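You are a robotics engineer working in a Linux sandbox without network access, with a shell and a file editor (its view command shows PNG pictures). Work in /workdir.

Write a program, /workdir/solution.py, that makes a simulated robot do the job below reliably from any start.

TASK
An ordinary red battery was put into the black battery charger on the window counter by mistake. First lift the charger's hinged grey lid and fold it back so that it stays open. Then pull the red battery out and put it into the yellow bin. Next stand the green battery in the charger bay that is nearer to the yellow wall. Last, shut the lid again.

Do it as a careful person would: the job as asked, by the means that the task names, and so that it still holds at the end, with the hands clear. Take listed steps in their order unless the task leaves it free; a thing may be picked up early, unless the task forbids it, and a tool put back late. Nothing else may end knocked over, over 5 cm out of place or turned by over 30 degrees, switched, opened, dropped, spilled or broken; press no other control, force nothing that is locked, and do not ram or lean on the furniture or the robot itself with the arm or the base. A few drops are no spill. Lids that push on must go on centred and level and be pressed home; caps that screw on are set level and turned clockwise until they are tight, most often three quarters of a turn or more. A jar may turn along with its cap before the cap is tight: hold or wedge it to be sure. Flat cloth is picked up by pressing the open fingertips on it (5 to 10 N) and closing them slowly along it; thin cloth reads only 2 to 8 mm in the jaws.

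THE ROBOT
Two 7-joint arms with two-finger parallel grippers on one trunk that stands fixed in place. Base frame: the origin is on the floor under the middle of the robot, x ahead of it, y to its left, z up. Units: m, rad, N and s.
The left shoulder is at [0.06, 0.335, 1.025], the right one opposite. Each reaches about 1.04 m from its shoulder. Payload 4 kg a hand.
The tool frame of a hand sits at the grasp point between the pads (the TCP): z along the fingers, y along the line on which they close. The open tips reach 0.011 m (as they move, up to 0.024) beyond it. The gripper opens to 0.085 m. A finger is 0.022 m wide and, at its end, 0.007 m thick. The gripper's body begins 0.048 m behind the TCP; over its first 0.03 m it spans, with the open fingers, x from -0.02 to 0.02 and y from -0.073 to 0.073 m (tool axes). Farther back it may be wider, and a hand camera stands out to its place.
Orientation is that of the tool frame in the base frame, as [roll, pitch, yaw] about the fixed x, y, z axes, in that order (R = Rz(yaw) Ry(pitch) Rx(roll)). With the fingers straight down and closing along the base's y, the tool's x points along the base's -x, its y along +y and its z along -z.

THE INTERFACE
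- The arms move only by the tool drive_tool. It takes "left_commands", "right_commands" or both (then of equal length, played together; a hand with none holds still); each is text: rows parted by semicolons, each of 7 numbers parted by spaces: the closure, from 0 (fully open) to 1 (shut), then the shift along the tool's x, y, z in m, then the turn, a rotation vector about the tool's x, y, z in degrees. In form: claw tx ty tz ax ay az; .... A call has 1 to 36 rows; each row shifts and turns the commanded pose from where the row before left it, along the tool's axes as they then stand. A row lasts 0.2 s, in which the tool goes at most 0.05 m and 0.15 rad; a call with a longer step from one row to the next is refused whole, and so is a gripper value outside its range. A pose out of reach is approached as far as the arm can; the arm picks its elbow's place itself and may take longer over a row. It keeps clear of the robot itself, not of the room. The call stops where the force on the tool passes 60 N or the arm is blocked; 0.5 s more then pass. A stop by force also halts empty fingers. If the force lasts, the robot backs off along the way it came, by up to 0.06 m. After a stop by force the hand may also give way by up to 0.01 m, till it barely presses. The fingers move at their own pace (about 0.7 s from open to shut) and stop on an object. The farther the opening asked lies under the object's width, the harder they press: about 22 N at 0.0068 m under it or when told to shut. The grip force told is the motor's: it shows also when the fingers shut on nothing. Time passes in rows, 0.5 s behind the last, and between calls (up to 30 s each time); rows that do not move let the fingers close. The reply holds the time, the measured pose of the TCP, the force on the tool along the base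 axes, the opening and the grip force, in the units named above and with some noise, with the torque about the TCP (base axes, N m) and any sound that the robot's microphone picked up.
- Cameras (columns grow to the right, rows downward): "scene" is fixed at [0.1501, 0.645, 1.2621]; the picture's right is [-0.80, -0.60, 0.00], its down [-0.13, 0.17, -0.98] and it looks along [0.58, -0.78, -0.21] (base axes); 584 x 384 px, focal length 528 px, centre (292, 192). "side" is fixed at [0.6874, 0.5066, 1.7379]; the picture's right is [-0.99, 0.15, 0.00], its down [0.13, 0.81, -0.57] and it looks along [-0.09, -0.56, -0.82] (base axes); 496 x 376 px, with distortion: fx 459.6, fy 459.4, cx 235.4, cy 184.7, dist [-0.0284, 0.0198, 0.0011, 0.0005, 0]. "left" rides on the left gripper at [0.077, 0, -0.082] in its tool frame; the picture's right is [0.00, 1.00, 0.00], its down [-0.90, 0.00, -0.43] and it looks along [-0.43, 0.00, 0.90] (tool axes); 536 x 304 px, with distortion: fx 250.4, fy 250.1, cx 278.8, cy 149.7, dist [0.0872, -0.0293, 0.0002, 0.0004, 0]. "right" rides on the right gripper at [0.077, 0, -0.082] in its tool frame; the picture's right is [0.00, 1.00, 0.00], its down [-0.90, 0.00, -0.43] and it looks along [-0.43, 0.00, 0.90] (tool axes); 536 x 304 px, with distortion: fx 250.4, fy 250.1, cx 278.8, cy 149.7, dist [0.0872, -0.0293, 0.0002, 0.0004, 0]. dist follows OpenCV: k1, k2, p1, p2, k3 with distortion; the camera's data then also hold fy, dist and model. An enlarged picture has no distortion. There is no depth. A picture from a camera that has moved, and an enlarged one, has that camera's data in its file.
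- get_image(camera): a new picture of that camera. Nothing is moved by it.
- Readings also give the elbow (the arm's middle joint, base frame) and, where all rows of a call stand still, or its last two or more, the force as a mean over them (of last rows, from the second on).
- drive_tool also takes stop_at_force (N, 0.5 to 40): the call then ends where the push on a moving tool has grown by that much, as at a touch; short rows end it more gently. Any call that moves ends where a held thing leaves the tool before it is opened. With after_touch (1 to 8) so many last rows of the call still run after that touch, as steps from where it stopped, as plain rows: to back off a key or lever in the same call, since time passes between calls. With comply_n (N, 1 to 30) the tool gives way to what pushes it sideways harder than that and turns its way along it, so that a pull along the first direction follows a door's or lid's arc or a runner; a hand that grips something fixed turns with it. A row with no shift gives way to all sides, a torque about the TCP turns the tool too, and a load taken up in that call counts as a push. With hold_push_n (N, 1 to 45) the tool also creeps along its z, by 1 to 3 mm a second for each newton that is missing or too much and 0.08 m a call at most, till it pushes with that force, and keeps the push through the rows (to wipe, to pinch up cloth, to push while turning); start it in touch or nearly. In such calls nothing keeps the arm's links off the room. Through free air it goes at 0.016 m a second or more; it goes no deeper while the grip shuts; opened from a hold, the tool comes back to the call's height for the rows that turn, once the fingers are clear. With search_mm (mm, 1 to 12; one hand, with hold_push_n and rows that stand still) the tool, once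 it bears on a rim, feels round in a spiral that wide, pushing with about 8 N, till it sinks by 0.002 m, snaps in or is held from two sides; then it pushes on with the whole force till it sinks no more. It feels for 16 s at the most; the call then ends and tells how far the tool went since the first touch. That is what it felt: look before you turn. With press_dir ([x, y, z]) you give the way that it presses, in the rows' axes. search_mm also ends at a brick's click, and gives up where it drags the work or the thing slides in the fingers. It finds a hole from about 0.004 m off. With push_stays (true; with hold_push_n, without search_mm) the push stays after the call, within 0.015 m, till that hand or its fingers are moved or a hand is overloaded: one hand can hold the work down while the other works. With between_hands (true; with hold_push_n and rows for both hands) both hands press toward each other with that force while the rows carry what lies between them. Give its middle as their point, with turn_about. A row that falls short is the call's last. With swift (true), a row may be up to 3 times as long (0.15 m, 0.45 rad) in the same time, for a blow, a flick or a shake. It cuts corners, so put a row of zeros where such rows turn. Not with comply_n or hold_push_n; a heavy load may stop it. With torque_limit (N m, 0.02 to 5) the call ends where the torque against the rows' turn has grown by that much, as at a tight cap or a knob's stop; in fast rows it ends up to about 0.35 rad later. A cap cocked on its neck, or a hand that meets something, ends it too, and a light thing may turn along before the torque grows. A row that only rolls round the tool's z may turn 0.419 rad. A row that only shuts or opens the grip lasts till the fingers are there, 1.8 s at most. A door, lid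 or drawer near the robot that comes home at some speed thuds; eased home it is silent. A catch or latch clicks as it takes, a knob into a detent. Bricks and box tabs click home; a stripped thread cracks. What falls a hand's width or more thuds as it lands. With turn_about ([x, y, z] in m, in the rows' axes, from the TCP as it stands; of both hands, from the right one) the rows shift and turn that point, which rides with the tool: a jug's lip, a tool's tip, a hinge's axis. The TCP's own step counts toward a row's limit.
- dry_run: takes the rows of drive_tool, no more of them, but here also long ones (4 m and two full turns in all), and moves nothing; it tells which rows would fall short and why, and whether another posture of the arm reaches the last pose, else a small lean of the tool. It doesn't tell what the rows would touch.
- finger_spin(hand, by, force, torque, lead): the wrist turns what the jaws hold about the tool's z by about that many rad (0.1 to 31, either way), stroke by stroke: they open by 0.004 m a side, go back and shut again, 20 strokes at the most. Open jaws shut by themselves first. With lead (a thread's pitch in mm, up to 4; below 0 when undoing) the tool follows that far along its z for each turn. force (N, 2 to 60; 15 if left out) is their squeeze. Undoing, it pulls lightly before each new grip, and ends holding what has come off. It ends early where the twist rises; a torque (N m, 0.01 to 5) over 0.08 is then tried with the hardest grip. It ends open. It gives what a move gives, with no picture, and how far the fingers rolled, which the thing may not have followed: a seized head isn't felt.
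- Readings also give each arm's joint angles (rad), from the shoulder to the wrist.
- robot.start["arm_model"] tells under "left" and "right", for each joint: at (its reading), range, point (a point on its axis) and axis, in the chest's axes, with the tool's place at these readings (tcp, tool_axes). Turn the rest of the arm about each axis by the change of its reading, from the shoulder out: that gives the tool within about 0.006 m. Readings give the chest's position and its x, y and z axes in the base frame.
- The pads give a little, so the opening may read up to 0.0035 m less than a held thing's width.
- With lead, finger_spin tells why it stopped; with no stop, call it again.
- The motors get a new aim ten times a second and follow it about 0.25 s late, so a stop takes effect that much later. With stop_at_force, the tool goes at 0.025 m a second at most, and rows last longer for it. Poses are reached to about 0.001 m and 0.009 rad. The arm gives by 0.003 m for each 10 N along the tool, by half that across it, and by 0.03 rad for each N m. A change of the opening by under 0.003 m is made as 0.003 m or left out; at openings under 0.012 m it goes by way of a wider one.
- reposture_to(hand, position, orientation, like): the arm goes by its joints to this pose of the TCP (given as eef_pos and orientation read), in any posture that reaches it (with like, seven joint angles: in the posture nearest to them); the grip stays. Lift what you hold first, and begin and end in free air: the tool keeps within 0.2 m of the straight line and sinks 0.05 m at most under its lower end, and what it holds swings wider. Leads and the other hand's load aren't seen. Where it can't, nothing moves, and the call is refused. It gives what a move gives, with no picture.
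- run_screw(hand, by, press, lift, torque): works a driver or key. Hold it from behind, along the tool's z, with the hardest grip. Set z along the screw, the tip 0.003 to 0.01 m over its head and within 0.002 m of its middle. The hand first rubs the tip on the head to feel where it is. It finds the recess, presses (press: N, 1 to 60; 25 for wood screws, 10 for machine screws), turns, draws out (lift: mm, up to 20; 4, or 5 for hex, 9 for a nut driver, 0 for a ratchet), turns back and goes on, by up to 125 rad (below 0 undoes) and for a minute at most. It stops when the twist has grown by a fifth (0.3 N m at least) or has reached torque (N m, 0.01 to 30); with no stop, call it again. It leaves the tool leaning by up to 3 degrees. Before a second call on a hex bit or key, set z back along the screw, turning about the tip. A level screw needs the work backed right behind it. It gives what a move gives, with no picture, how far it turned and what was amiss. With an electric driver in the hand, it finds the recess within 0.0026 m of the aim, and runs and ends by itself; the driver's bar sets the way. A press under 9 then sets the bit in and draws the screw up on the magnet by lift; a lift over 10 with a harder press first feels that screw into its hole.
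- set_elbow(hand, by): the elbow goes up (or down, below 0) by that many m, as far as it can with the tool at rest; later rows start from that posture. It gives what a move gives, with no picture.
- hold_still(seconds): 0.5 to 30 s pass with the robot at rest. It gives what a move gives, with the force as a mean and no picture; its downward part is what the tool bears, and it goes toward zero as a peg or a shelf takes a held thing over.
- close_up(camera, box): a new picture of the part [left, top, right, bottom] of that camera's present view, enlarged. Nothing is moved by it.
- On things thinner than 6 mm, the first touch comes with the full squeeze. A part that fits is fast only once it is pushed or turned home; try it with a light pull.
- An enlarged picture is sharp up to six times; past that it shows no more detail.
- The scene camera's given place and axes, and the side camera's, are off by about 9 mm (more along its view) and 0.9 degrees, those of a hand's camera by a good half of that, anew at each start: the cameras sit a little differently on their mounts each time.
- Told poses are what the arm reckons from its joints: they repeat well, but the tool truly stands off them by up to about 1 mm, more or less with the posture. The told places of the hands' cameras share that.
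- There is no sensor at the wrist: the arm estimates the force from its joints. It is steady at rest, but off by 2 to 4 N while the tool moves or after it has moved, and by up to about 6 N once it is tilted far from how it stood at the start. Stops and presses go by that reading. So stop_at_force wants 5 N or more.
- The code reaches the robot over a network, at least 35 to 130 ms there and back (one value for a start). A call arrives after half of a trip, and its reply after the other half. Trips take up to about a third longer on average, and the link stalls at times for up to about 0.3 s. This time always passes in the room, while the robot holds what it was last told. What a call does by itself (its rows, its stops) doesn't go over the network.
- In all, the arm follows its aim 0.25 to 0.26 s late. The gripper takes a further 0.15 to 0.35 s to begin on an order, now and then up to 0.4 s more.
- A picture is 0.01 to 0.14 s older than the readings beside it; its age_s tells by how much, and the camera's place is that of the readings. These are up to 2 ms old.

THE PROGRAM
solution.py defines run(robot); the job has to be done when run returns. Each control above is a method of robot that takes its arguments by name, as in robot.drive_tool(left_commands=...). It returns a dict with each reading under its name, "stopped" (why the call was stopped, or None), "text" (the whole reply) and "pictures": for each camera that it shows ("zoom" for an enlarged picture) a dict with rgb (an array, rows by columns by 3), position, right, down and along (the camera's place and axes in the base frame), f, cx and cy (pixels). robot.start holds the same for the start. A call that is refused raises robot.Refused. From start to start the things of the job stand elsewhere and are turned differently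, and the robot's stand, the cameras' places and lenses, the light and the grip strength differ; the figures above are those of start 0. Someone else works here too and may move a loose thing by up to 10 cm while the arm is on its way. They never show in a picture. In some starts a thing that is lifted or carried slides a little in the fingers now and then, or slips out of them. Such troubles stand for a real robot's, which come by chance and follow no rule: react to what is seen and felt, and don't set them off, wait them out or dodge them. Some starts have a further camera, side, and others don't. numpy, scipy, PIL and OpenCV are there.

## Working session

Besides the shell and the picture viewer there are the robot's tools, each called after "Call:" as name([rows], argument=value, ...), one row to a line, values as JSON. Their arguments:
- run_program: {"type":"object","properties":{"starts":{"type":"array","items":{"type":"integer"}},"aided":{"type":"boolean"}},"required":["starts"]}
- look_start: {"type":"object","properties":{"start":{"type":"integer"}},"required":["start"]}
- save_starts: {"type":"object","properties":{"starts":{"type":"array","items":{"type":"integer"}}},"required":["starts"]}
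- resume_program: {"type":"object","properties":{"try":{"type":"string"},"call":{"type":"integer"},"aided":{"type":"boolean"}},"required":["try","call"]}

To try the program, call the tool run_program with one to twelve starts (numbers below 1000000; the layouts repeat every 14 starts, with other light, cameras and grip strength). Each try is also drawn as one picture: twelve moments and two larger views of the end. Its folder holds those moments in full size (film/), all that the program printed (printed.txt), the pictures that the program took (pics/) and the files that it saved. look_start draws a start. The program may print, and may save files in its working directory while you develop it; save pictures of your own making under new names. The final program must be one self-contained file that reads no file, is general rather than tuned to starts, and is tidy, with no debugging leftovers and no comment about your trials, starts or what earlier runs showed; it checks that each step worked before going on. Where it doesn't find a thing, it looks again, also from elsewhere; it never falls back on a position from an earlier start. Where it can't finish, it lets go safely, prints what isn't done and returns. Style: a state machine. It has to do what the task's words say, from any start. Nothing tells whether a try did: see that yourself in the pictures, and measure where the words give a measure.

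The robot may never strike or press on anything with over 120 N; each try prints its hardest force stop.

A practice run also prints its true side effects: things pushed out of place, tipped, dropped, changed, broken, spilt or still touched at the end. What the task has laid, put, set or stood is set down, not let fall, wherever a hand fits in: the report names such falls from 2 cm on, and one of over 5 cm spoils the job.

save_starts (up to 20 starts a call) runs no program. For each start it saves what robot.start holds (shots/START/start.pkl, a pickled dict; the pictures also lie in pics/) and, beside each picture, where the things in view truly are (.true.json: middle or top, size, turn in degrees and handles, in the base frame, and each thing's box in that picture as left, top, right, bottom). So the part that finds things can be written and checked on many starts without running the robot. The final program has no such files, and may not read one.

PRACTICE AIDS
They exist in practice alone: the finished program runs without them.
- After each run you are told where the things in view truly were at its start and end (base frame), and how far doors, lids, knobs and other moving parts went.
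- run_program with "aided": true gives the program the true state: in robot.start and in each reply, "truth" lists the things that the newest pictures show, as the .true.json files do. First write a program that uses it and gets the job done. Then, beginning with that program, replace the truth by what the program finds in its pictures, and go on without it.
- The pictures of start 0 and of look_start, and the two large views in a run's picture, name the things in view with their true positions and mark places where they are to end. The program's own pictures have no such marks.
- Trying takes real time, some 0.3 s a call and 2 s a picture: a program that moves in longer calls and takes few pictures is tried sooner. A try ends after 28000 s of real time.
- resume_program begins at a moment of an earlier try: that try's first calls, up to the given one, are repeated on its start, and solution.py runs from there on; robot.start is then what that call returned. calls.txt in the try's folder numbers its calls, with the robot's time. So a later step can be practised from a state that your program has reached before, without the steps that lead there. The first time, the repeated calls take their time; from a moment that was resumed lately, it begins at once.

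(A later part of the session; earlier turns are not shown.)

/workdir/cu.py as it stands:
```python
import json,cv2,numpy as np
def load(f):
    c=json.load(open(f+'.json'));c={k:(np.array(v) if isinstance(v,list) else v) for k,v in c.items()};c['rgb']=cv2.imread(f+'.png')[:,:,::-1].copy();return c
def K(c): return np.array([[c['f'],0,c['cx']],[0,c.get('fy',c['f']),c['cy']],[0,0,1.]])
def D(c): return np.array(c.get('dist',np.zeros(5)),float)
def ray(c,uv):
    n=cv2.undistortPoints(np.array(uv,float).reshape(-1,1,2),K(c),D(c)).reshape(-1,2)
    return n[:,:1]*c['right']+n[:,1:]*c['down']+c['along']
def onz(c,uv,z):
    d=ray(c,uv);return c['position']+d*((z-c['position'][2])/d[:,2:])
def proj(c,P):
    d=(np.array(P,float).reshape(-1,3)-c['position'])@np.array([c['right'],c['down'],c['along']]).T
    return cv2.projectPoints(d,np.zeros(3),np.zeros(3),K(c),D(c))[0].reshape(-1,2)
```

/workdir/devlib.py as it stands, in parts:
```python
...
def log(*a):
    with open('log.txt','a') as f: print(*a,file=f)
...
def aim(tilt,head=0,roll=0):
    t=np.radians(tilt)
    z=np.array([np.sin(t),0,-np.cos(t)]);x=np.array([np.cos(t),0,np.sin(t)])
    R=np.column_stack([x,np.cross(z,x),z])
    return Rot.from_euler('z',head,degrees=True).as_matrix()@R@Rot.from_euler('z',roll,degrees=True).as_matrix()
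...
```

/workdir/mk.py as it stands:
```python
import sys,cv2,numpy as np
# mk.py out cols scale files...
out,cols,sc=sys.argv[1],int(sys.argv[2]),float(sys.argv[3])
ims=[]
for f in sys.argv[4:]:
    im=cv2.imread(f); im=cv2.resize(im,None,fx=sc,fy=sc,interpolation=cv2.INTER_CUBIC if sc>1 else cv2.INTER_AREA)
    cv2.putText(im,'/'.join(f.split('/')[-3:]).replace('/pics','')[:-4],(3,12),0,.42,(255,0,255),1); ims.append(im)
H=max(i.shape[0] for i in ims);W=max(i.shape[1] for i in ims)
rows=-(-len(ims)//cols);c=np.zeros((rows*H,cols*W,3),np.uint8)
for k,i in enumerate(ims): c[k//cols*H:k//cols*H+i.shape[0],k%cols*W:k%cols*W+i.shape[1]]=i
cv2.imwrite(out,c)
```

Call:
run_program(starts=[2,3,4,5,6,7,8,9,10,11,12,13], aided=true)

```text
start 2: the program ran to its end; ended at 95 s after 101 calls; force stops 0; side effects: none; picture: runs/006_start2/film.png
truly, at the start (base frame, m): battery charger lid middle [0.853, 0.17, 0.973], turned to -0.0 degrees (shut 0.0, open 100.0); battery middle [0.838, 0.2, 0.94], turned 0.0 degrees; parts bin middle [0.596, 0.037, 0.925], turned -171.0 degrees; rechargeable battery middle [0.572, 0.229, 0.905], turned -146.0 degrees; battery charger first bay top [0.838, 0.2, 0.915], turned -90.0 degrees; light bulb middle [0.618, 0.31, 0.945], turned -90.0 degrees; light bulb middle [0.618, 0.4, 0.945], turned -90.0 degrees; light bulb middle [0.618, 0.49, 0.945], turned -90.0 degrees; bulb rack middle [0.618, 0.4, 0.897], turned -90.0 degrees; hard disk middle [0.598, -0.35, 0.965], turned -90.0 degrees
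truly, at the end (base frame, m): battery charger lid middle [0.853, 0.17, 0.973], turned to -0.0 degrees (shut 0.0, open 100.0); battery middle [0.589, 0.041, 0.909], turned -11.0 degrees; parts bin middle [0.596, 0.037, 0.925], turned -171.0 degrees; rechargeable battery middle [0.838, 0.2, 0.94], turned -153.0 degrees; battery charger first bay top [0.838, 0.2, 0.915], turned -90.0 degrees; light bulb middle [0.618, 0.31, 0.945], turned -90.0 degrees; light bulb middle [0.618, 0.4, 0.945], turned -90.0 degrees; hard disk middle [0.598, -0.35, 0.965], turned -90.0 degrees; disk stand middle [0.598, -0.35, 0.911], turned -90.0 degrees; bulb rack middle [0.618, 0.4, 0.897], turned -90.0 degrees; light bulb middle [0.618, 0.49, 0.945], turned -90.0 degrees; battery charger middle [0.848, 0.17, 0.924], turned -90.0 degrees; bulb tester test switch middle [0.824, 0.395, 0.948], turned to -28.0 degrees (shut -28.0, open 28.0); charging pad middle [0.808, -0.05, 0.888], turned -90.0 degrees; camera head middle [0.848, -0.25, 1.0], turned to -0.0 degrees (shut -90.0, open 90.0); camera recorder left key middle [0.778, -0.33, 0.933], slid to -0.0 (shut 0.0, open 0.003)
truly, parts that move: battery charger lid turns from 0 (shut) to 100 (open) degrees: -0 at the start, -0 to 99.6 on the way, -0 at the end; bulb tester test switch turns from -28 (shut) to 28 (open) degrees: -28 at the start, -28 to -28 on the way, -28 at the end; window counter first drawer slides from 0 (shut) to 335 (open) mm: 0 at the start, 0 to 0 on the way, 0 at the end; camera head turns from -90 (shut) to 90 (open) degrees: -0 at the start, -0 to -0 on the way, -0 at the end; window counter second drawer slides from 0 (shut) to 335 (open) mm: 0 at the start, 0 to 0 on the way, 0 at the end; camera recorder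 left key slides from 0 (shut) to 3 (open) mm: -0 at the start, -0 to -0 on the way, -0 at the end
lid -0.0 [('battery', [0.589, 0.041, 0.909], 0), ('recharge', [0.838, 0.2, 0.94], 0), ('battery ', [0.848, 0.17, 0.924], 0)]

start 3: the program ran to its end; ended at 109 s after 103 calls; force stops 0; side effects: dry cell was dropped, not set down; battery was let fall 17 cm into its place; picture: runs/006_start3/film.png
truly, at the start (base frame, m): battery charger lid middle [0.853, 0.07, 0.973], turned to -0.0 degrees (shut 0.0, open 100.0); battery middle [0.838, 0.1, 0.94], turned 0.0 degrees; parts bin middle [0.583, -0.138, 0.925], turned -20.0 degrees; rechargeable battery middle [0.741, 0.047, 0.905], turned 162.0 degrees; battery charger first bay top [0.838, 0.1, 0.915], turned -90.0 degrees; light bulb middle [0.618, 0.21, 0.945], turned -90.0 degrees; light bulb middle [0.618, 0.3, 0.945], turned -90.0 degrees; bulb rack middle [0.618, 0.3, 0.897], turned -90.0 degrees; light bulb middle [0.618, 0.39, 0.945], turned -90.0 degrees
truly, at the end (base frame, m): battery charger lid middle [0.853, 0.07, 0.973], turned to -0.0 degrees (shut 0.0, open 100.0); battery middle [0.611, -0.123, 0.897], turned 7.0 degrees; parts bin middle [0.582, -0.139, 0.925], turned -20.0 degrees; rechargeable battery middle [0.838, 0.1, 0.94], turned 167.0 degrees; battery charger first bay top [0.838, 0.1, 0.915], turned -90.0 degrees; light bulb middle [0.618, 0.21, 0.945], turned -90.0 degrees; light bulb middle [0.618, 0.3, 0.945], turned -90.0 degrees; light bulb middle [0.618, 0.39, 0.945], turned -90.0 degrees; bulb rack middle [0.618, 0.3, 0.897], turned -90.0 degrees; bulb tester test switch middle [0.824, 0.295, 0.948], turned to -28.0 degrees (shut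 -28.0, open 28.0); bulb tester middle [0.838, 0.34, 0.921], turned -90.0 degrees; charging pad middle [0.808, -0.15, 0.888], turned -90.0 degrees; battery charger middle [0.848, 0.07, 0.924], turned -90.0 degrees; bulb tester plug middle [0.996, 0.305, 0.98], turned -90.0 degrees; camera head middle [0.848, -0.35, 1.0], turned to -0.0 degrees (shut -90.0, open 90.0)
truly, parts that move: battery charger lid turns from 0 (shut) to 100 (open) degrees: -0 at the start, -0 to 98.4 on the way, -0 at the end; bulb tester test switch turns from -28 (shut) to 28 (open) degrees: -28 at the start, -28 to -28 on the way, -28 at the end; window counter first drawer slides from 0 (shut) to 335 (open) mm: 0 at the start, 0 to 0 on the way, 0 at the end; camera head turns from -90 (shut) to 90 (open) degrees: -0 at the start, -0 to -0 on the way, -0 at the end; window counter second drawer slides from 0 (shut) to 335 (open) mm: 0 at the start, 0 to 0 on the way, 0 at the end; camera recorder left key slides from 0 (shut) to 3 (open) mm: -0 at the start, -0 to -0 on the way, -0 at the end
lid -0.0 [('battery', [0.611, -0.123, 0.897], 90), ('recharge', [0.838, 0.1, 0.94], 0), ('battery ', [0.848, 0.07, 0.924], 0)]

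start 4: the program ran to its end; ended at 103 s after 104 calls; force stops 0; side effects: none; picture: runs/006_start4/film.png
truly, at the start (base frame, m): battery charger lid middle [0.853, 0.12, 0.973], turned to -0.0 degrees (shut 0.0, open 100.0); battery middle [0.838, 0.15, 0.94], turned 0.0 degrees; parts bin middle [0.584, -0.139, 0.925], turned 9.0 degrees; rechargeable battery middle [0.649, 0.126, 0.905], turned 46.0 degrees; battery charger first bay top [0.838, 0.15, 0.915], turned -90.0 degrees; light bulb middle [0.618, 0.26, 0.945], turned -90.0 degrees; light bulb middle [0.618, 0.35, 0.945], turned -90.0 degrees; hard disk middle [0.598, -0.4, 0.965], turned -90.0 degrees
truly, at the end (base frame, m): battery charger lid middle [0.853, 0.12, 0.973], turned to -0.0 degrees (shut 0.0, open 100.0); battery middle [0.628, -0.159, 0.897], turned -159.0 degrees; parts bin middle [0.575, -0.14, 0.925], turned 9.0 degrees; rechargeable battery middle [0.838, 0.15, 0.94], turned 36.0 degrees; battery charger first bay top [0.838, 0.15, 0.915], turned -90.0 degrees; light bulb middle [0.618, 0.26, 0.945], turned -90.0 degrees; light bulb middle [0.618, 0.35, 0.945], turned -90.0 degrees; light bulb middle [0.618, 0.44, 0.945], turned -90.0 degrees; bulb rack middle [0.618, 0.35, 0.897], turned -90.0 degrees; bulb tester test switch middle [0.824, 0.345, 0.948], turned to -28.0 degrees (shut -28.0, open 28.0); battery charger middle [0.848, 0.12, 0.924], turned -90.0 degrees; charging pad middle [0.808, -0.1, 0.888], turned -90.0 degrees; bulb tester middle [0.838, 0.39, 0.921], turned -90.0 degrees; camera head middle [0.848, -0.3, 1.0], turned to -0.0 degrees (shut -90.0, open 90.0); battery charger plug middle [0.996, 0.085, 0.98], turned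 -90.0 degrees; window counter second drawer middle [0.697, -0.195, 0.741], slid to 0.0 (shut 0.0, open 0.335)
truly, parts that move: battery charger lid turns from 0 (shut) to 100 (open) degrees: -0 at the start, -0 to 99.4 on the way, -0 at the end; bulb tester test switch turns from -28 (shut) to 28 (open) degrees: -28 at the start, -28 to -28 on the way, -28 at the end; window counter first drawer slides from 0 (shut) to 335 (open) mm: 0 at the start, 0 to 0 on the way, 0 at the end; camera head turns from -90 (shut) to 90 (open) degrees: -0 at the start, -0 to -0 on the way, -0 at the end; camera recorder left key slides from 0 (shut) to 3 (open) mm: -0 at the start, -0 to -0 on the way, -0 at the end; window counter second drawer slides from 0 (shut) to 335 (open) mm: 0 at the start, 0 to 0 on the way, 0 at the end; camera recorder right key slides from 0 (shut) to 3 (open) mm: -0 at the start, -0 to -0 on the way, -0 at the end
lid -0.0 [('battery', [0.628, -0.159, 0.897], 90), ('recharge', [0.838, 0.15, 0.94], 0), ('battery ', [0.848, 0.12, 0.924], 0)]

start 5: the program ran to its end; ended at 110 s after 102 calls; force stops 0; side effects: dry cell was dropped, not set down; battery was let fall 18 cm into its place; picture: runs/006_start5/film.png
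truly, at the start (base frame, m): battery charger lid middle [0.853, 0.17, 0.973], turned to -0.0 degrees (shut 0.0, open 100.0); battery middle [0.838, 0.2, 0.94], turned 0.0 degrees; parts bin middle [0.579, -0.128, 0.925], turned -20.0 degrees; rechargeable battery middle [0.585, 0.207, 0.905], turned -180.0 degrees; battery charger first bay top [0.838, 0.2, 0.915], turned -90.0 degrees; hard disk middle [0.598, -0.35, 0.965], turned -90.0 degrees; light bulb middle [0.618, 0.31, 0.945], turned -90.0 degrees; disk stand middle [0.598, -0.35, 0.911], turned -90.0 degrees
truly, at the end (base frame, m): battery charger lid middle [0.853, 0.17, 0.973], turned to -0.0 degrees (shut 0.0, open 100.0); battery middle [0.53, -0.132, 0.897], turned -11.0 degrees; parts bin middle [0.564, -0.124, 0.925], turned -14.0 degrees; rechargeable battery middle [0.838, 0.199, 0.94], turned 170.0 degrees; battery charger first bay top [0.838, 0.2, 0.915], turned -90.0 degrees; light bulb middle [0.618, 0.31, 0.945], turned -90.0 degrees; hard disk middle [0.598, -0.35, 0.965], turned -90.0 degrees; light bulb middle [0.618, 0.4, 0.945], turned -90.0 degrees; disk stand middle [0.598, -0.35, 0.911], turned -90.0 degrees; bulb rack middle [0.618, 0.4, 0.897], turned -90.0 degrees; battery charger middle [0.848, 0.17, 0.924], turned -90.0 degrees; light bulb middle [0.618, 0.49, 0.945], turned -90.0 degrees; bulb tester test switch middle [0.824, 0.395, 0.948], turned to -28.0 degrees (shut -28.0, open 28.0); charging pad middle [0.808, -0.05, 0.888], turned -90.0 degrees; camera head middle [0.848, -0.25, 1.0], turned to -0.0 degrees (shut -90.0, open 90.0); camera recorder left key middle [0.778, -0.33, 0.933], slid to -0.0 (shut 0.0, open 0.003)
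truly, parts that move: battery charger lid turns from 0 (shut) to 100 (open) degrees: -0 at the start, -0 to 99.2 on the way, -0 at the end; bulb tester test switch turns from -28 (shut) to 28 (open) degrees: -28 at the start, -28 to -28 on the way, -28 at the end; window counter first drawer slides from 0 (shut) to 335 (open) mm: 0 at the start, 0 to 0 on the way, 0 at the end; camera head turns from -90 (shut) to 90 (open) degrees: -0 at the start, -0 to -0 on the way, -0 at the end; camera recorder left key slides from 0 (shut) to 3 (open) mm: -0 at the start, -0 to -0 on the way, -0 at the end; window counter second drawer slides from 0 (shut) to 335 (open) mm: 0 at the start, 0 to 0 on the way, 0 at the end; camera recorder right key slides from 0 (shut) to 3 (open) mm: -0 at the start, -0 to -0 on the way, -0 at the end; camera recorder record key slides from 0 (shut) to 3 (open) mm: -0 at the start, -0 to -0 on the way, -0 at the end
lid -0.0 [('battery', [0.53, -0.132, 0.897], 90), ('recharge', [0.838, 0.199, 0.94], 0), ('battery ', [0.848, 0.17, 0.924], 0)]

start 6: the program ran to its end; ended at 111 s after 104 calls; force stops 0; side effects: none; picture: runs/006_start6/film.png
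truly, at the start (base frame, m): battery charger lid middle [0.853, 0.07, 0.973], turned to -0.0 degrees (shut 0.0, open 100.0); battery middle [0.838, 0.1, 0.94], turned 0.0 degrees; parts bin middle [0.574, -0.067, 0.925], turned -85.0 degrees; rechargeable battery middle [0.739, 0.07, 0.905], turned -133.0 degrees; light bulb middle [0.618, 0.21, 0.945], turned -90.0 degrees; light bulb middle [0.618, 0.3, 0.945], turned -90.0 degrees; light bulb middle [0.618, 0.39, 0.945], turned -90.0 degrees; bulb rack middle [0.618, 0.3, 0.897], turned -90.0 degrees
truly, at the end (base frame, m): battery charger lid middle [0.853, 0.07, 0.973], turned to -0.0 degrees (shut 0.0, open 100.0); battery middle [0.57, -0.065, 0.909], turned -8.0 degrees; parts bin middle [0.574, -0.066, 0.925], turned -85.0 degrees; rechargeable battery middle [0.837, 0.099, 0.94], turned -143.0 degrees; battery charger first bay top [0.838, 0.1, 0.915], turned -90.0 degrees; light bulb middle [0.618, 0.21, 0.945], turned -90.0 degrees; light bulb middle [0.618, 0.3, 0.945], turned -90.0 degrees; light bulb middle [0.618, 0.39, 0.945], turned -90.0 degrees; bulb rack middle [0.618, 0.3, 0.897], turned -90.0 degrees; bulb tester test switch middle [0.824, 0.295, 0.948], turned to -28.0 degrees (shut -28.0, open 28.0); bulb tester middle [0.838, 0.34, 0.921], turned -90.0 degrees; charging pad middle [0.808, -0.15, 0.888], turned -90.0 degrees; battery charger middle [0.848, 0.07, 0.924], turned -90.0 degrees; hard disk middle [0.598, -0.45, 0.965], turned -90.0 degrees; disk stand middle [0.598, -0.45, 0.911], turned -90.0 degrees; bulb tester plug middle [0.996, 0.305, 0.98], turned -90.0 degrees
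truly, parts that move: battery charger lid turns from 0 (shut) to 100 (open) degrees: -0 at the start, -0 to 99.7 on the way, -0 at the end; bulb tester test switch turns from -28 (shut) to 28 (open) degrees: -28 at the start, -28 to -28 on the way, -28 at the end; window counter first drawer slides from 0 (shut) to 335 (open) mm: 0 at the start, 0 to 0 on the way, 0 at the end; camera head turns from -90 (shut) to 90 (open) degrees: -0 at the start, -0 to -0 on the way, -0 at the end; window counter second drawer slides from 0 (shut) to 335 (open) mm: 0 at the start, 0 to 0 on the way, 0 at the end
lid -0.0 [('battery', [0.57, -0.065, 0.909], 0), ('recharge', [0.837, 0.099, 0.94], 0), ('battery ', [0.848, 0.07, 0.924], 0)]

start 7: the program ran to its end; ended at 110 s after 102 calls; force stops 0; side effects: dry cell was dropped, not set down; battery was let fall 17 cm into its place; picture: runs/006_start7/film.png
truly, at the start (base frame, m): battery charger lid middle [0.853, 0.17, 0.973], turned to -0.0 degrees (shut 0.0, open 100.0); battery middle [0.838, 0.2, 0.94], turned 0.0 degrees; parts bin middle [0.591, -0.081, 0.925], turned 178.0 degrees; rechargeable battery middle [0.796, 0.295, 0.905], turned -69.0 degrees; battery charger first bay top [0.838, 0.2, 0.915], turned -90.0 degrees; hard disk middle [0.598, -0.35, 0.965], turned -90.0 degrees; light bulb middle [0.618, 0.31, 0.945], turned -90.0 degrees
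truly, at the end (base frame, m): battery charger lid middle [0.853, 0.17, 0.973], turned to -0.0 degrees (shut 0.0, open 100.0); battery middle [0.592, -0.151, 0.897], turned -29.0 degrees; parts bin middle [0.585, -0.082, 0.925], turned 179.0 degrees; rechargeable battery middle [0.837, 0.201, 0.94], turned -105.0 degrees; battery charger first bay top [0.838, 0.2, 0.915], turned -90.0 degrees; light bulb middle [0.618, 0.31, 0.945], turned -90.0 degrees; light bulb middle [0.618, 0.4, 0.945], turned -90.0 degrees; hard disk middle [0.598, -0.35, 0.965], turned -90.0 degrees; disk stand middle [0.598, -0.35, 0.911], turned -90.0 degrees; bulb rack middle [0.618, 0.4, 0.897], turned -90.0 degrees; battery charger middle [0.848, 0.17, 0.924], turned -90.0 degrees; light bulb middle [0.618, 0.49, 0.945], turned -90.0 degrees; bulb tester test switch middle [0.824, 0.395, 0.948], turned to -28.0 degrees (shut -28.0, open 28.0); charging pad middle [0.808, -0.05, 0.888], turned -90.0 degrees; camera head middle [0.848, -0.25, 1.0], turned to -0.0 degrees (shut -90.0, open 90.0); camera recorder left key middle [0.778, -0.33, 0.933], slid to -0.0 (shut 0.0, open 0.003)
truly, parts that move: battery charger lid turns from 0 (shut) to 100 (open) degrees: -0 at the start, -0 to 99.4 on the way, -0 at the end; bulb tester test switch turns from -28 (shut) to 28 (open) degrees: -28 at the start, -28 to -28 on the way, -28 at the end; window counter first drawer slides from 0 (shut) to 335 (open) mm: 0 at the start, 0 to 0 on the way, 0 at the end; camera head turns from -90 (shut) to 90 (open) degrees: -0 at the start, -0 to -0 on the way, -0 at the end; camera recorder left key slides from 0 (shut) to 3 (open) mm: -0 at the start, -0 to -0 on the way, -0 at the end; window counter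 second drawer slides from 0 (shut) to 335 (open) mm: 0 at the start, 0 to 0 on the way, 0 at the end; camera recorder right key slides from 0 (shut) to 3 (open) mm: -0 at the start, -0 to -0 on the way, -0 at the end
lid -0.0 [('battery', [0.592, -0.151, 0.897], 90), ('recharge', [0.837, 0.201, 0.94], 0), ('battery ', [0.848, 0.17, 0.924], 0)]

start 8: the program ran to its end; ended at 109 s after 101 calls; force stops 0; side effects: dry cell was dropped, not set down; battery was let fall 19 cm into its place; picture: runs/006_start8/film.png
truly, at the start (base frame, m): battery charger lid middle [0.853, 0.07, 0.973], turned to -0.0 degrees (shut 0.0, open 100.0); battery middle [0.838, 0.1, 0.94], turned 0.0 degrees; parts bin middle [0.562, -0.138, 0.925], turned -9.0 degrees; rechargeable battery middle [0.603, 0.113, 0.905], turned -83.0 degrees; battery charger first bay top [0.838, 0.1, 0.915], turned -90.0 degrees; light bulb middle [0.618, 0.21, 0.945], turned -90.0 degrees; light bulb middle [0.618, 0.3, 0.945], turned -90.0 degrees; light bulb middle [0.618, 0.39, 0.945], turned -90.0 degrees
truly, at the end (base frame, m): battery charger lid middle [0.853, 0.07, 0.973], turned to -0.0 degrees (shut 0.0, open 100.0); battery middle [0.512, -0.192, 0.897], turned -169.0 degrees; parts bin middle [0.556, -0.138, 0.925], turned -9.0 degrees; rechargeable battery middle [0.838, 0.099, 0.94], turned -92.0 degrees; battery charger first bay top [0.838, 0.1, 0.915], turned -90.0 degrees; light bulb middle [0.618, 0.21, 0.945], turned -90.0 degrees; light bulb middle [0.618, 0.3, 0.945], turned -90.0 degrees; light bulb middle [0.618, 0.39, 0.945], turned -90.0 degrees; bulb rack middle [0.618, 0.3, 0.897], turned -90.0 degrees; bulb tester test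 switch middle [0.824, 0.295, 0.948], turned to -28.0 degrees (shut -28.0, open 28.0); bulb tester middle [0.838, 0.34, 0.921], turned -90.0 degrees; charging pad middle [0.808, -0.15, 0.888], turned -90.0 degrees; battery charger middle [0.848, 0.07, 0.924], turned -90.0 degrees; bulb tester plug middle [0.996, 0.305, 0.98], turned -90.0 degrees; camera head middle [0.848, -0.35, 1.0], turned to -0.0 degrees (shut -90.0, open 90.0)
truly, parts that move: battery charger lid turns from 0 (shut) to 100 (open) degrees: -0 at the start, -0 to 99.8 on the way, -0 at the end; bulb tester test switch turns from -28 (shut) to 28 (open) degrees: -28 at the start, -28 to -28 on the way, -28 at the end; window counter first drawer slides from 0 (shut) to 335 (open) mm: 0 at the start, 0 to 0 on the way, 0 at the end; camera head turns from -90 (shut) to 90 (open) degrees: -0 at the start, -0 to -0 on the way, -0 at the end; window counter second drawer slides from 0 (shut) to 335 (open) mm: 0 at the start, 0 to 0 on the way, 0 at the end; camera recorder left key slides from 0 (shut) to 3 (open) mm: -0 at the start, -0 to -0 on the way, -0 at the end
lid -0.0 [('battery', [0.512, -0.192, 0.897], 90), ('recharge', [0.838, 0.099, 0.94], 0), ('battery ', [0.848, 0.07, 0.924], 0)]

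start 9: the program ran to its end; ended at 105 s after 101 calls; force stops 0; side effects: none; picture: runs/006_start9/film.png
truly, at the start (base frame, m): battery charger lid middle [0.853, 0.12, 0.973], turned to -0.0 degrees (shut 0.0, open 100.0); battery middle [0.838, 0.15, 0.94], turned 0.0 degrees; parts bin middle [0.578, -0.082, 0.925], turned 81.0 degrees; rechargeable battery middle [0.748, 0.154, 0.905], turned 130.0 degrees; battery charger first bay top [0.838, 0.15, 0.915], turned -90.0 degrees; light bulb middle [0.618, 0.26, 0.945], turned -90.0 degrees; light bulb middle [0.618, 0.35, 0.945], turned -90.0 degrees; hard disk middle [0.598, -0.4, 0.965], turned -90.0 degrees; bulb rack middle [0.618, 0.35, 0.897], turned -90.0 degrees
truly, at the end (base frame, m): battery charger lid middle [0.853, 0.12, 0.973], turned to -0.0 degrees (shut 0.0, open 100.0); battery middle [0.574, -0.081, 0.909], turned -11.0 degrees; parts bin middle [0.578, -0.082, 0.925], turned 81.0 degrees; rechargeable battery middle [0.838, 0.15, 0.94], turned 121.0 degrees; battery charger first bay top [0.838, 0.15, 0.915], turned -90.0 degrees; light bulb middle [0.618, 0.26, 0.945], turned -90.0 degrees; light bulb middle [0.618, 0.35, 0.945], turned -90.0 degrees; light bulb middle [0.618, 0.44, 0.945], turned -90.0 degrees; bulb rack middle [0.618, 0.35, 0.897], turned -90.0 degrees; bulb tester test switch middle [0.824, 0.345, 0.948], turned to -28.0 degrees (shut -28.0, open 28.0); hard disk middle [0.598, -0.4, 0.965], turned -90.0 degrees; battery charger middle [0.848, 0.12, 0.924], turned -90.0 degrees; charging pad middle [0.808, -0.1, 0.888], turned -90.0 degrees; disk stand middle [0.598, -0.4, 0.911], turned -90.0 degrees; bulb tester middle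 [0.838, 0.39, 0.921], turned -90.0 degrees; camera head middle [0.848, -0.3, 1.0], turned to -0.0 degrees (shut -90.0, open 90.0)
truly, parts that move: battery charger lid turns from 0 (shut) to 100 (open) degrees: -0 at the start, -0 to 99.7 on the way, -0 at the end; bulb tester test switch turns from -28 (shut) to 28 (open) degrees: -28 at the start, -28 to -28 on the way, -28 at the end; window counter first drawer slides from 0 (shut) to 335 (open) mm: 0 at the start, 0 to 0 on the way, 0 at the end; camera head turns from -90 (shut) to 90 (open) degrees: -0 at the start, -0 to -0 on the way, -0 at the end; window counter second drawer slides from 0 (shut) to 335 (open) mm: 0 at the start, 0 to 0 on the way, 0 at the end; camera recorder left key slides from 0 (shut) to 3 (open) mm: -0 at the start, -0 to -0 on the way, -0 at the end; camera recorder right key slides from 0 (shut) to 3 (open) mm: -0 at the start, -0 to -0 on the way, -0 at the end
lid -0.0 [('battery', [0.574, -0.081, 0.909], 0), ('recharge', [0.838, 0.15, 0.94], 0), ('battery ', [0.848, 0.12, 0.924], 0)]

start 10: the program ran to its end; ended at 68 s after 69 calls; force stops 0; side effects: none; picture: runs/006_start10/film.png
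truly, at the start (base frame, m): battery charger lid middle [0.903, 0.07, 0.973], turned to -0.0 degrees (shut 0.0, open 100.0); battery middle [0.888, 0.1, 0.94], turned 0.0 degrees; parts bin middle [0.611, -0.112, 0.925], turned -172.0 degrees; rechargeable battery middle [0.736, 0.224, 0.905], turned 34.0 degrees; battery charger first bay top [0.888, 0.1, 0.915], turned -90.0 degrees; light bulb middle [0.668, 0.21, 0.945], turned -90.0 degrees
truly, at the end (base frame, m): battery charger lid middle [0.958, 0.07, 1.027], turned to 100.0 degrees (shut 0.0, open 100.0); battery middle [0.603, -0.108, 0.909], turned -9.0 degrees; parts bin middle [0.611, -0.112, 0.925], turned -172.0 degrees; rechargeable battery middle [0.736, 0.224, 0.905], turned 34.0 degrees; battery charger first bay top [0.888, 0.101, 0.915], turned -90.0 degrees; light bulb middle [0.669, 0.209, 0.945], turned -114.0 degrees; light bulb middle [0.668, 0.3, 0.945], turned -90.0 degrees; bulb rack middle [0.668, 0.3, 0.897], turned -90.0 degrees; bulb tester test switch middle [0.874, 0.295, 0.948], turned to -28.0 degrees (shut -28.0, open 28.0); light bulb middle [0.668, 0.39, 0.945], turned -90.0 degrees; battery charger middle [0.898, 0.071, 0.924], turned -90.0 degrees; bulb tester middle [0.888, 0.34, 0.921], turned -90.0 degrees; window counter first drawer middle [0.747, 0.225, 0.741], slid to 0.0 (shut 0.0, open 0.335); battery charger plug middle [1.046, 0.035, 0.98], turned -90.0 degrees; battery charger cord middle [1.008, 0.048, 0.9]; bulb tester plug middle [1.046, 0.305, 0.98], turned -90.0 degrees
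truly, parts that move: battery charger lid turns from 0 (shut) to 100 (open) degrees: -0 at the start, -0 to 100 on the way, 100 at the end; bulb tester test switch turns from -28 (shut) to 28 (open) degrees: -28 at the start, -28 to -28 on the way, -28 at the end; window counter first drawer slides from 0 (shut) to 335 (open) mm: 0 at the start, 0 to 0 on the way, 0 at the end; camera head turns from -90 (shut) to 90 (open) degrees: -0 at the start, -0 to -0 on the way, -0 at the end; window counter second drawer slides from 0 (shut) to 335 (open) mm: 0 at the start, 0 to 0 on the way, 0 at the end; camera recorder left key slides from 0 (shut) to 3 (open) mm: -0 at the start, -0 to -0 on the way, -0 at the end; camera recorder right key slides from 0 (shut) to 3 (open) mm: -0 at the start, -0 to -0 on the way, -0 at the end
dropped rechargeable battery [0.736, 0.224, 0.905] 0

start 11: the program ran to its end; ended at 103 s after 101 calls; force stops 0; side effects: dry cell was dropped, not set down; battery was let fall 17 cm into its place; picture: runs/006_start11/film.png
truly, at the start (base frame, m): battery charger lid middle [0.853, 0.12, 0.973], turned to -0.0 degrees (shut 0.0, open 100.0); battery middle [0.838, 0.15, 0.94], turned 0.0 degrees; parts bin middle [0.588, -0.179, 0.925], turned -172.0 degrees; rechargeable battery middle [0.772, 0.27, 0.905], turned 37.0 degrees; battery charger first bay top [0.838, 0.15, 0.915], turned -90.0 degrees; light bulb middle [0.618, 0.26, 0.945], turned -90.0 degrees; light bulb middle [0.618, 0.35, 0.945], turned -90.0 degrees; bulb rack middle [0.618, 0.35, 0.897], turned -90.0 degrees
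truly, at the end (base frame, m): battery charger lid middle [0.853, 0.12, 0.973], turned to -0.0 degrees (shut 0.0, open 100.0); battery middle [0.621, -0.136, 0.897], turned -29.0 degrees; parts bin middle [0.586, -0.181, 0.925], turned -172.0 degrees; rechargeable battery middle [0.837, 0.15, 0.94], turned 2.0 degrees; battery charger first bay top [0.838, 0.15, 0.915], turned -90.0 degrees; light bulb middle [0.618, 0.26, 0.945], turned -90.0 degrees; light bulb middle [0.618, 0.35, 0.945], turned -90.0 degrees; light bulb middle [0.618, 0.44, 0.945], turned -90.0 degrees; bulb rack middle [0.618, 0.35, 0.897], turned -90.0 degrees; bulb tester test switch middle [0.824, 0.345, 0.948], turned to -28.0 degrees (shut -28.0, open 28.0); hard disk middle [0.598, -0.4, 0.965], turned -90.0 degrees; battery charger middle [0.848, 0.12, 0.924], turned -90.0 degrees; charging pad middle [0.808, -0.1, 0.888], turned -90.0 degrees; bulb tester middle [0.838, 0.39, 0.921], turned -90.0 degrees; camera head middle [0.848, -0.3, 1.0], turned to -0.0 degrees (shut -90.0, open 90.0); battery charger plug middle [0.996, 0.085, 0.98], turned -90.0 degrees
truly, parts that move: battery charger lid turns from 0 (shut) to 100 (open) degrees: -0 at the start, -0 to 99.8 on the way, -0 at the end; bulb tester test switch turns from -28 (shut) to 28 (open) degrees: -28 at the start, -28 to -28 on the way, -28 at the end; window counter first drawer slides from 0 (shut) to 335 (open) mm: 0 at the start, 0 to 0 on the way, 0 at the end; camera head turns from -90 (shut) to 90 (open) degrees: -0 at the start, -0 to -0 on the way, -0 at the end; camera recorder left key slides from 0 (shut) to 3 (open) mm: -0 at the start, -0 to -0 on the way, -0 at the end; window counter second drawer slides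 from 0 (shut) to 335 (open) mm: 0 at the start, 0 to 0 on the way, 0 at the end; camera recorder right key slides from 0 (shut) to 3 (open) mm: -0 at the start, -0 to -0 on the way, -0 at the end
lid -0.0 [('battery', [0.621, -0.136, 0.897], 90), ('recharge', [0.837, 0.15, 0.94], 0), ('battery ', [0.848, 0.12, 0.924], 0)]

start 12: the program ran to its end; ended at 108 s after 101 calls; force stops 0; side effects: dry cell was dropped, not set down; battery was let fall 18 cm into its place; picture: runs/006_start12/film.png
truly, at the start (base frame, m): battery charger lid middle [0.853, 0.07, 0.973], turned to -0.0 degrees (shut 0.0, open 100.0); battery middle [0.838, 0.1, 0.94], turned 0.0 degrees; parts bin middle [0.57, -0.168, 0.925], turned -5.0 degrees; rechargeable battery middle [0.793, -0.046, 0.905], turned 104.0 degrees; battery charger first bay top [0.838, 0.1, 0.915], turned -90.0 degrees; light bulb middle [0.618, 0.21, 0.945], turned -90.0 degrees; light bulb middle [0.618, 0.3, 0.945], turned -90.0 degrees; bulb rack middle [0.618, 0.3, 0.897], turned -90.0 degrees; light bulb middle [0.618, 0.39, 0.945], turned -90.0 degrees
truly, at the end (base frame, m): battery charger lid middle [0.853, 0.07, 0.973], turned to -0.0 degrees (shut 0.0, open 100.0); battery middle [0.535, -0.239, 0.897], turned -25.0 degrees; parts bin middle [0.565, -0.18, 0.925], turned -4.0 degrees; rechargeable battery middle [0.838, 0.101, 0.94], turned 111.0 degrees; battery charger first bay top [0.838, 0.1, 0.915], turned -90.0 degrees; light bulb middle [0.618, 0.21, 0.945], turned -90.0 degrees; light bulb middle [0.618, 0.3, 0.945], turned -90.0 degrees; light bulb middle [0.618, 0.39, 0.945], turned -90.0 degrees; bulb rack middle [0.618, 0.3, 0.897], turned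 -90.0 degrees; bulb tester test switch middle [0.824, 0.295, 0.948], turned to -28.0 degrees (shut -28.0, open 28.0); bulb tester middle [0.838, 0.34, 0.921], turned -90.0 degrees; charging pad middle [0.808, -0.15, 0.888], turned -90.0 degrees; battery charger middle [0.848, 0.07, 0.924], turned -90.0 degrees; hard disk middle [0.598, -0.45, 0.965], turned -90.0 degrees; disk stand middle [0.598, -0.45, 0.911], turned -90.0 degrees; bulb tester plug middle [0.996, 0.305, 0.98], turned -90.0 degrees
truly, parts that move: battery charger lid turns from 0 (shut) to 100 (open) degrees: -0 at the start, -0 to 100 on the way, -0 at the end; bulb tester test switch turns from -28 (shut) to 28 (open) degrees: -28 at the start, -28 to -28 on the way, -28 at the end; window counter first drawer slides from 0 (shut) to 335 (open) mm: 0 at the start, 0 to 0 on the way, 0 at the end; camera head turns from -90 (shut) to 90 (open) degrees: -0 at the start, -0 to -0 on the way, -0 at the end; window counter second drawer slides from 0 (shut) to 335 (open) mm: 0 at the start, 0 to 0 on the way, 0 at the end; camera recorder left key slides from 0 (shut) to 3 (open) mm: -0 at the start, -0 to -0 on the way, -0 at the end; camera recorder right key slides from 0 (shut) to 3 (open) mm: -0 at the start, -0 to -0 on the way, -0 at the end
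lid -0.0 [('battery', [0.535, -0.239, 0.897], 90), ('recharge', [0.838, 0.101, 0.94], 0), ('battery ', [0.848, 0.07, 0.924], 0)]

start 13: the program ran to its end; ended at 110 s after 101 calls; force stops 0; side effects: none; picture: runs/006_start13/film.png
truly, at the start (base frame, m): battery charger lid middle [0.853, 0.12, 0.973], turned to -0.0 degrees (shut 0.0, open 100.0); battery middle [0.838, 0.15, 0.94], turned 0.0 degrees; parts bin middle [0.571, -0.025, 0.925], turned -4.0 degrees; rechargeable battery middle [0.789, 0.014, 0.905], turned -143.0 degrees; battery charger first bay top [0.838, 0.15, 0.915], turned -90.0 degrees; light bulb middle [0.618, 0.26, 0.945], turned -90.0 degrees; light bulb middle [0.618, 0.35, 0.945], turned -90.0 degrees; hard disk middle [0.598, -0.4, 0.965], turned -90.0 degrees
truly, at the end (base frame, m): battery charger lid middle [0.853, 0.12, 0.973], turned to -0.0 degrees (shut 0.0, open 100.0); battery middle [0.559, -0.023, 0.909], turned -8.0 degrees; parts bin middle [0.571, -0.025, 0.925], turned -4.0 degrees; rechargeable battery middle [0.838, 0.15, 0.94], turned -141.0 degrees; battery charger first bay top [0.838, 0.15, 0.915], turned -90.0 degrees; light bulb middle [0.618, 0.26, 0.945], turned -90.0 degrees; light bulb middle [0.618, 0.35, 0.945], turned -90.0 degrees; light bulb middle [0.618, 0.44, 0.945], turned -90.0 degrees; bulb rack middle [0.618, 0.35, 0.897], turned -90.0 degrees; hard disk middle [0.598, -0.4, 0.965], turned -90.0 degrees; bulb tester test switch middle [0.824, 0.345, 0.948], turned to -28.0 degrees (shut -28.0, open 28.0); battery charger middle [0.848, 0.12, 0.924], turned -90.0 degrees; charging pad middle [0.808, -0.1, 0.888], turned -90.0 degrees; disk stand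 middle [0.598, -0.4, 0.911], turned -90.0 degrees; bulb tester middle [0.838, 0.39, 0.921], turned -90.0 degrees; camera head middle [0.848, -0.3, 1.0], turned to -0.0 degrees (shut -90.0, open 90.0)
truly, parts that move: battery charger lid turns from 0 (shut) to 100 (open) degrees: -0 at the start, -0 to 99 on the way, -0 at the end; bulb tester test switch turns from -28 (shut) to 28 (open) degrees: -28 at the start, -28 to -28 on the way, -28 at the end; window counter first drawer slides from 0 (shut) to 335 (open) mm: 0 at the start, 0 to 0 on the way, 0 at the end; camera head turns from -90 (shut) to 90 (open) degrees: -0 at the start, -0 to -0 on the way, -0 at the end; window counter second drawer slides from 0 (shut) to 335 (open) mm: 0 at the start, 0 to 0 on the way, 0 at the end; camera recorder left key slides from 0 (shut) to 3 (open) mm: -0 at the start, -0 to -0 on the way, -0 at the end
lid -0.0 [('battery', [0.559, -0.023, 0.909], 0), ('recharge', [0.838, 0.15, 0.94], 0), ('battery ', [0.848, 0.12, 0.924], 0)]
```

```bash
cd /workdir; cat > lg.sh <<'E'
#!/bin/bash
# lg.sh run pattern n
grep -m1 -A$3 -E "$2" runs/$1/log.txt | sed -E "s/T\[[^]]*\]//; s/\('battery char[^)]*\)//; s/rechargeable/gr/; s/parts bin/bin/" | cut -c1-${4:-260}
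E
chmod +x lg.sh; ./lg.sh 006_start3 " carry " 12 330; echo; ./lg.sh 006_start10 "greennear" 4; for i in 2 3 4 5 6 7 8 9 10 11 12 13; do echo $i $(grep inhand runs/006_start$i/log.txt | sed 's/inhand//; s/  */ /g' | tr '\n' ';'); done | cut -c1-260
```

```text
36.7 carry [ 0.6014 -0.0828  1.1032] err [ 68.4  55.2 -21.8] [ 1.9 -0.1 -1.3] F[-4.1, -1.2, -0.4]  o 0.0253 g 42.5 q[ 0.26  0.62 -0.98  1.38  1.25  1.01 -1.19] ['left hand out of reach, approached as far as the arm can: row 8 (row 8: the arm would meet the other arm; short by 0.012 m and 0.0 rad)']
    bin lid 98.4 [('battery', [0.609, -0.086, 1.075], 1), ('bin', [0.583, -0.138, 0.925], 0), ('gr', [0.741, 0.047, 0.905], 0), ]
      inhand [-14.1   0.9  25.8] 1
37.7 carry [ 0.6012 -0.0837  1.1022] err [18.2 54.3 57.2] [ 1.7 14.9 -1.5] F[-4.7, -1.1, -0.1]  o 0.0253 g 42.2 q[ 0.26  0.62 -0.98  1.38  1.25  1.01 -1.19] ['left hand out of reach, approached as far as the arm can: row 1 (row 1: the arm would meet the other arm; short by 0.026 m and 0.087 rad)']
    binover lid 98.4 [('battery', [0.609, -0.087, 1.075], 1), ('bin', [0.583, -0.138, 0.925], 0), ('gr', [0.741, 0.047, 0.905], 0), ]
      inhand [-13.2   1.   25.2] 1
38.6 down [ 0.6012 -0.0837  1.1024] err [ 18.2  54.3 147.4] [ 1.7 14.9 -1.5] F[-4.6, -1.0, -0.1]  o 0.0253 g 42.7 q[ 0.26  0.62 -0.98  1.38  1.25  1.01 -1.2 ] ['left hand out of reach, approached as far as the arm can: row 1 (row 1: the arm would meet the other arm; short by 0.039 m and 0.07 rad)']
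39.5 touch [ 0.6012 -0.0837  1.1023] err [ 18.2  54.3 177.3] [ 1.7 14.9 -1.5] F[-4.6, -1.0, -0.1]  o 0.0253 g 42.7 q[ 0.26  0.62 -0.98  1.38  1.25  1.01 -1.2 ] ['left hand out of reach, approached as far as the arm can: row 1 (row 1: the arm would meet the other arm; short by 0.037 m and 0.052 rad)']
    inbin lid 98.4 [('battery', [0.609, -0.087, 1.075], 1), ('bin', [0.583, -0.138, 0.925], 0), ('gr', [0.741, 0.047, 0.905], 0), ]
      inhand [-13.3   1.   25.3] 1
41.0 grip [ 0.6012 -0.0837  1.1024]  F[-4.6, -0.9, 0.5]  o 0.0499 g 0.1 q[ 0.26  0.62 -0.98  1.38  1.25  1.01 -1.2 ] ['heard: thud, thud']
42.0  [ 0.5917 -0.0943  1.1056] err [ 38.7  43.7 -19.4] [ 1.2 12.3 -1.4] F[-3.5, -1.2, 0.4]  o 0.0499 g 0.1 q[ 0.29  0.64 -1.    1.31  1.19  1.07 -1.14] ['left hand out of reach, approached as far as the arm can: row 1 (row 1: the arm would meet the other arm; short by 0.024 m and 0.087 rad)']
    binned lid 98.4 [('battery', [0.611, -0.123, 0.897], 90), ('bin', [0.582, -0.139, 0.925], 0), ('gr', [0.741, 0.047, 0.905], 0), ]

    greennear lid 100.0 [('battery', [0.603, -0.108, 0.909], 0), ('bin', [0.611, -0.112, 0.925], 0), ('gr', [0.736, 0.224, 0.905], 0), ]
55.4 at [0.7279 0.2207 0.9737] err [ 0.1  0.5 42.7] [ 0.2 -0.3  0. ] F[2.9, -0.2, -1.4]  o 0.0505 g 0.1 q[ 0.21  0.66 -0.33  1.5   1.2   0.82 -1.65] ["stopped in row 1 (left hand): the force on the tool changed by as much as was asked; the commanded pose now l
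56.8 grip [0.7279 0.2208 0.9759]  F[2.4, 0.7, 1.0]  o 0.0 g 25.2 q[ 0.2   0.66 -0.33  1.5   1.2   0.83 -1.64] []
    greenheld lid 100.0 [('battery', [0.603, -0.108, 0.909], 0), ('bin', [0.611, -0.112, 0.925], 0), ('gr', [0.736, 0.224, 0.905], 0), ]
      inhand [-43.6   0.7  56.6] 0
2 [-12.2 -0.2 24.6] 0; [-12.5 0.1 24.4] 0; [-12.4 0.5 24.4] 0; [-12.1 0.6 24.8] 15; [-12.3 -0.5 24.5] 15; [-12.5 -0.2 24.9] 0; [-12.7 -0.1 24.8] 0; [-13.1 0.7 24.7] 0; [-12.6 0.4 24.1] 0; [-13. 0.2 24.2] 0;
3 [-12.1 0.6 24.9] 0; [-12.1 1.6 25.5] 0; [-14.1 0.9 25.8] 1; [-13.2 1. 25.2] 1; [-13.3 1. 25.3] 1; [-11.3 1. 23.2] 1; [-11.1 0.6 23. ] 1; [-11. 0.6 23.9] 1; [-10.5 0.6 23.2] 0; [-11.1 1.1 23.3] 0;
4 [-12.2 0.8 24.8] 0; [-11.5 0.1 24.9] 0; [-12.4 0. 24.8] 0; [-11.7 0.3 24.8] 1; [-12. 0.5 24.8] 1; [-12.9 0.2 25.4] 0; [-13.4 0.7 25. ] 0; [-13.2 0.2 26. ] 0; [-12.8 0. 25.9] 0; [-13. 0.7 25.3] 0;
5 [-12. -0. 25.4] 0; [-11.6 -0.1 25.8] 0; [-12.2 0.4 25.7] 0; [-12. 0.5 25.4] 0; [-12. 0.5 25.4] 0; [-12.1 -0.2 25.3] 0; [-12.6 -0.2 24.1] 1; [-13.2 -0.4 24.7] 0; [-12.4 0.3 24.1] 0; [-12.7 0.2 24.6] 0;
6 [-12.2 -0.2 24.5] 0; [-11.3 -0.6 24.8] 1; [-12. 0. 24.6] 1; [-11.2 -0.3 24.3] 15; [-12.3 0.1 24.9] 15; [-11.9 0.5 24.8] 0; [-12.2 0.3 24.8] 0; [-12. -0.6 24.3] 0; [-11.5 -0.6 24.6] 0; [-12.2 -0. 24.3] 0;
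7 [-12. 0.7 25.3] 0; [-11.7 -0.1 25.3] 1; [-12.2 -0.1 25.6] 1; [-11.9 -0. 25.3] 1; [-11.9 0.1 25.4] 1; [-11. 0. 25.2] 0; [-10.9 0. 24.5] 0; [-11.3 -0.2 24.9] 1; [-10.7 0.1 24.8] 0; [-10.9 0.4 25.4] 0;
8 [-12. 0.4 25. ] 0; [-11.5 -0.4 24.8] 0; [-11.9 -0.7 24.6] 0; [-11.8 -0.6 24.5] 0; [-11.8 -0.6 24.6] 0; [-11.5 -0.6 24.5] 0; [-11.3 0.3 23.7] 0; [-11.8 -0.5 25.3] 0; [-11.1 -0.4 24.6] 0; [-11.7 -0.5 24.4] 0;
9 [-11.6 0. 24.4] 0; [-11.6 1.2 24.3] 1; [-11.9 0.9 24.5] 0; [-11.6 0.3 23.6] 15; [-11.3 0.5 23.8] 15; [-12.2 0.3 24.9] 0; [-12. -0. 25.2] 0; [-12.1 0.6 25.3] 1; [-11.9 -0.1 25.2] 0; [-12.1 0. 25. ] 0;
10 [-13. -2.1 24.8] 1; [-12.4 -1.2 25.6] 1; [-12.1 -1.4 25.2] 1; [-12.2 -1.7 25.8] 15; [-12.1 -2.1 25.6] 15; [-43.6 0.7 56.6] 0;
11 [-12.1 0.3 24.8] 0; [-12.5 -0.1 25. ] 1; [-12.3 -0.1 24.3] 1; [-12.4 -0.1 25. ] 1; [-12.6 -0.1 25. ] 1; [-12.2 -0.1 25.3] 0; [-11.8 0.3 25.4] 0; [-12.1 -0.6 25.7] 0; [-12.4 0.5 25.6] 0; [-12.6 -0.4 25. ] 0;
12 [-11.4 -0.1 24.6] 0; [-11.6 0.5 24.9] 0; [-11.5 0.2 24.7] 0; [-11.2 0.1 25. ] 1; [-11.3 0.2 25.2] 1; [-11.3 -0.6 24.7] 0; [-11.2 -0.4 24.6] 0; [-11.7 0.1 24.8] 1; [-11.3 0.4 24.3] 1; [-11.4 0. 24.6] 1;
13 [-12.3 2. 25.3] 1; [-12.7 2.4 25.2] 1; [-13. 2.1 24.2] 1; [-13.1 0.2 24.7] 15; [-13.2 1.2 25.3] 15; [-11.4 1.6 24.5] 0; [-11. 1.5 23.9] 1; [-11.3 1.3 24.7] 0; [-11.7 1.8 24.6] 0; [-11.4 2.3 24.3] 1;
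```

```bash
cd /workdir
python3 mk.py v/a.png 2 1.5 runs/006_start9/k*_geom.png runs/006_start9/k*_{padsopen,pads50,padsshut,redupz}.png
```

```text
(no output)
```

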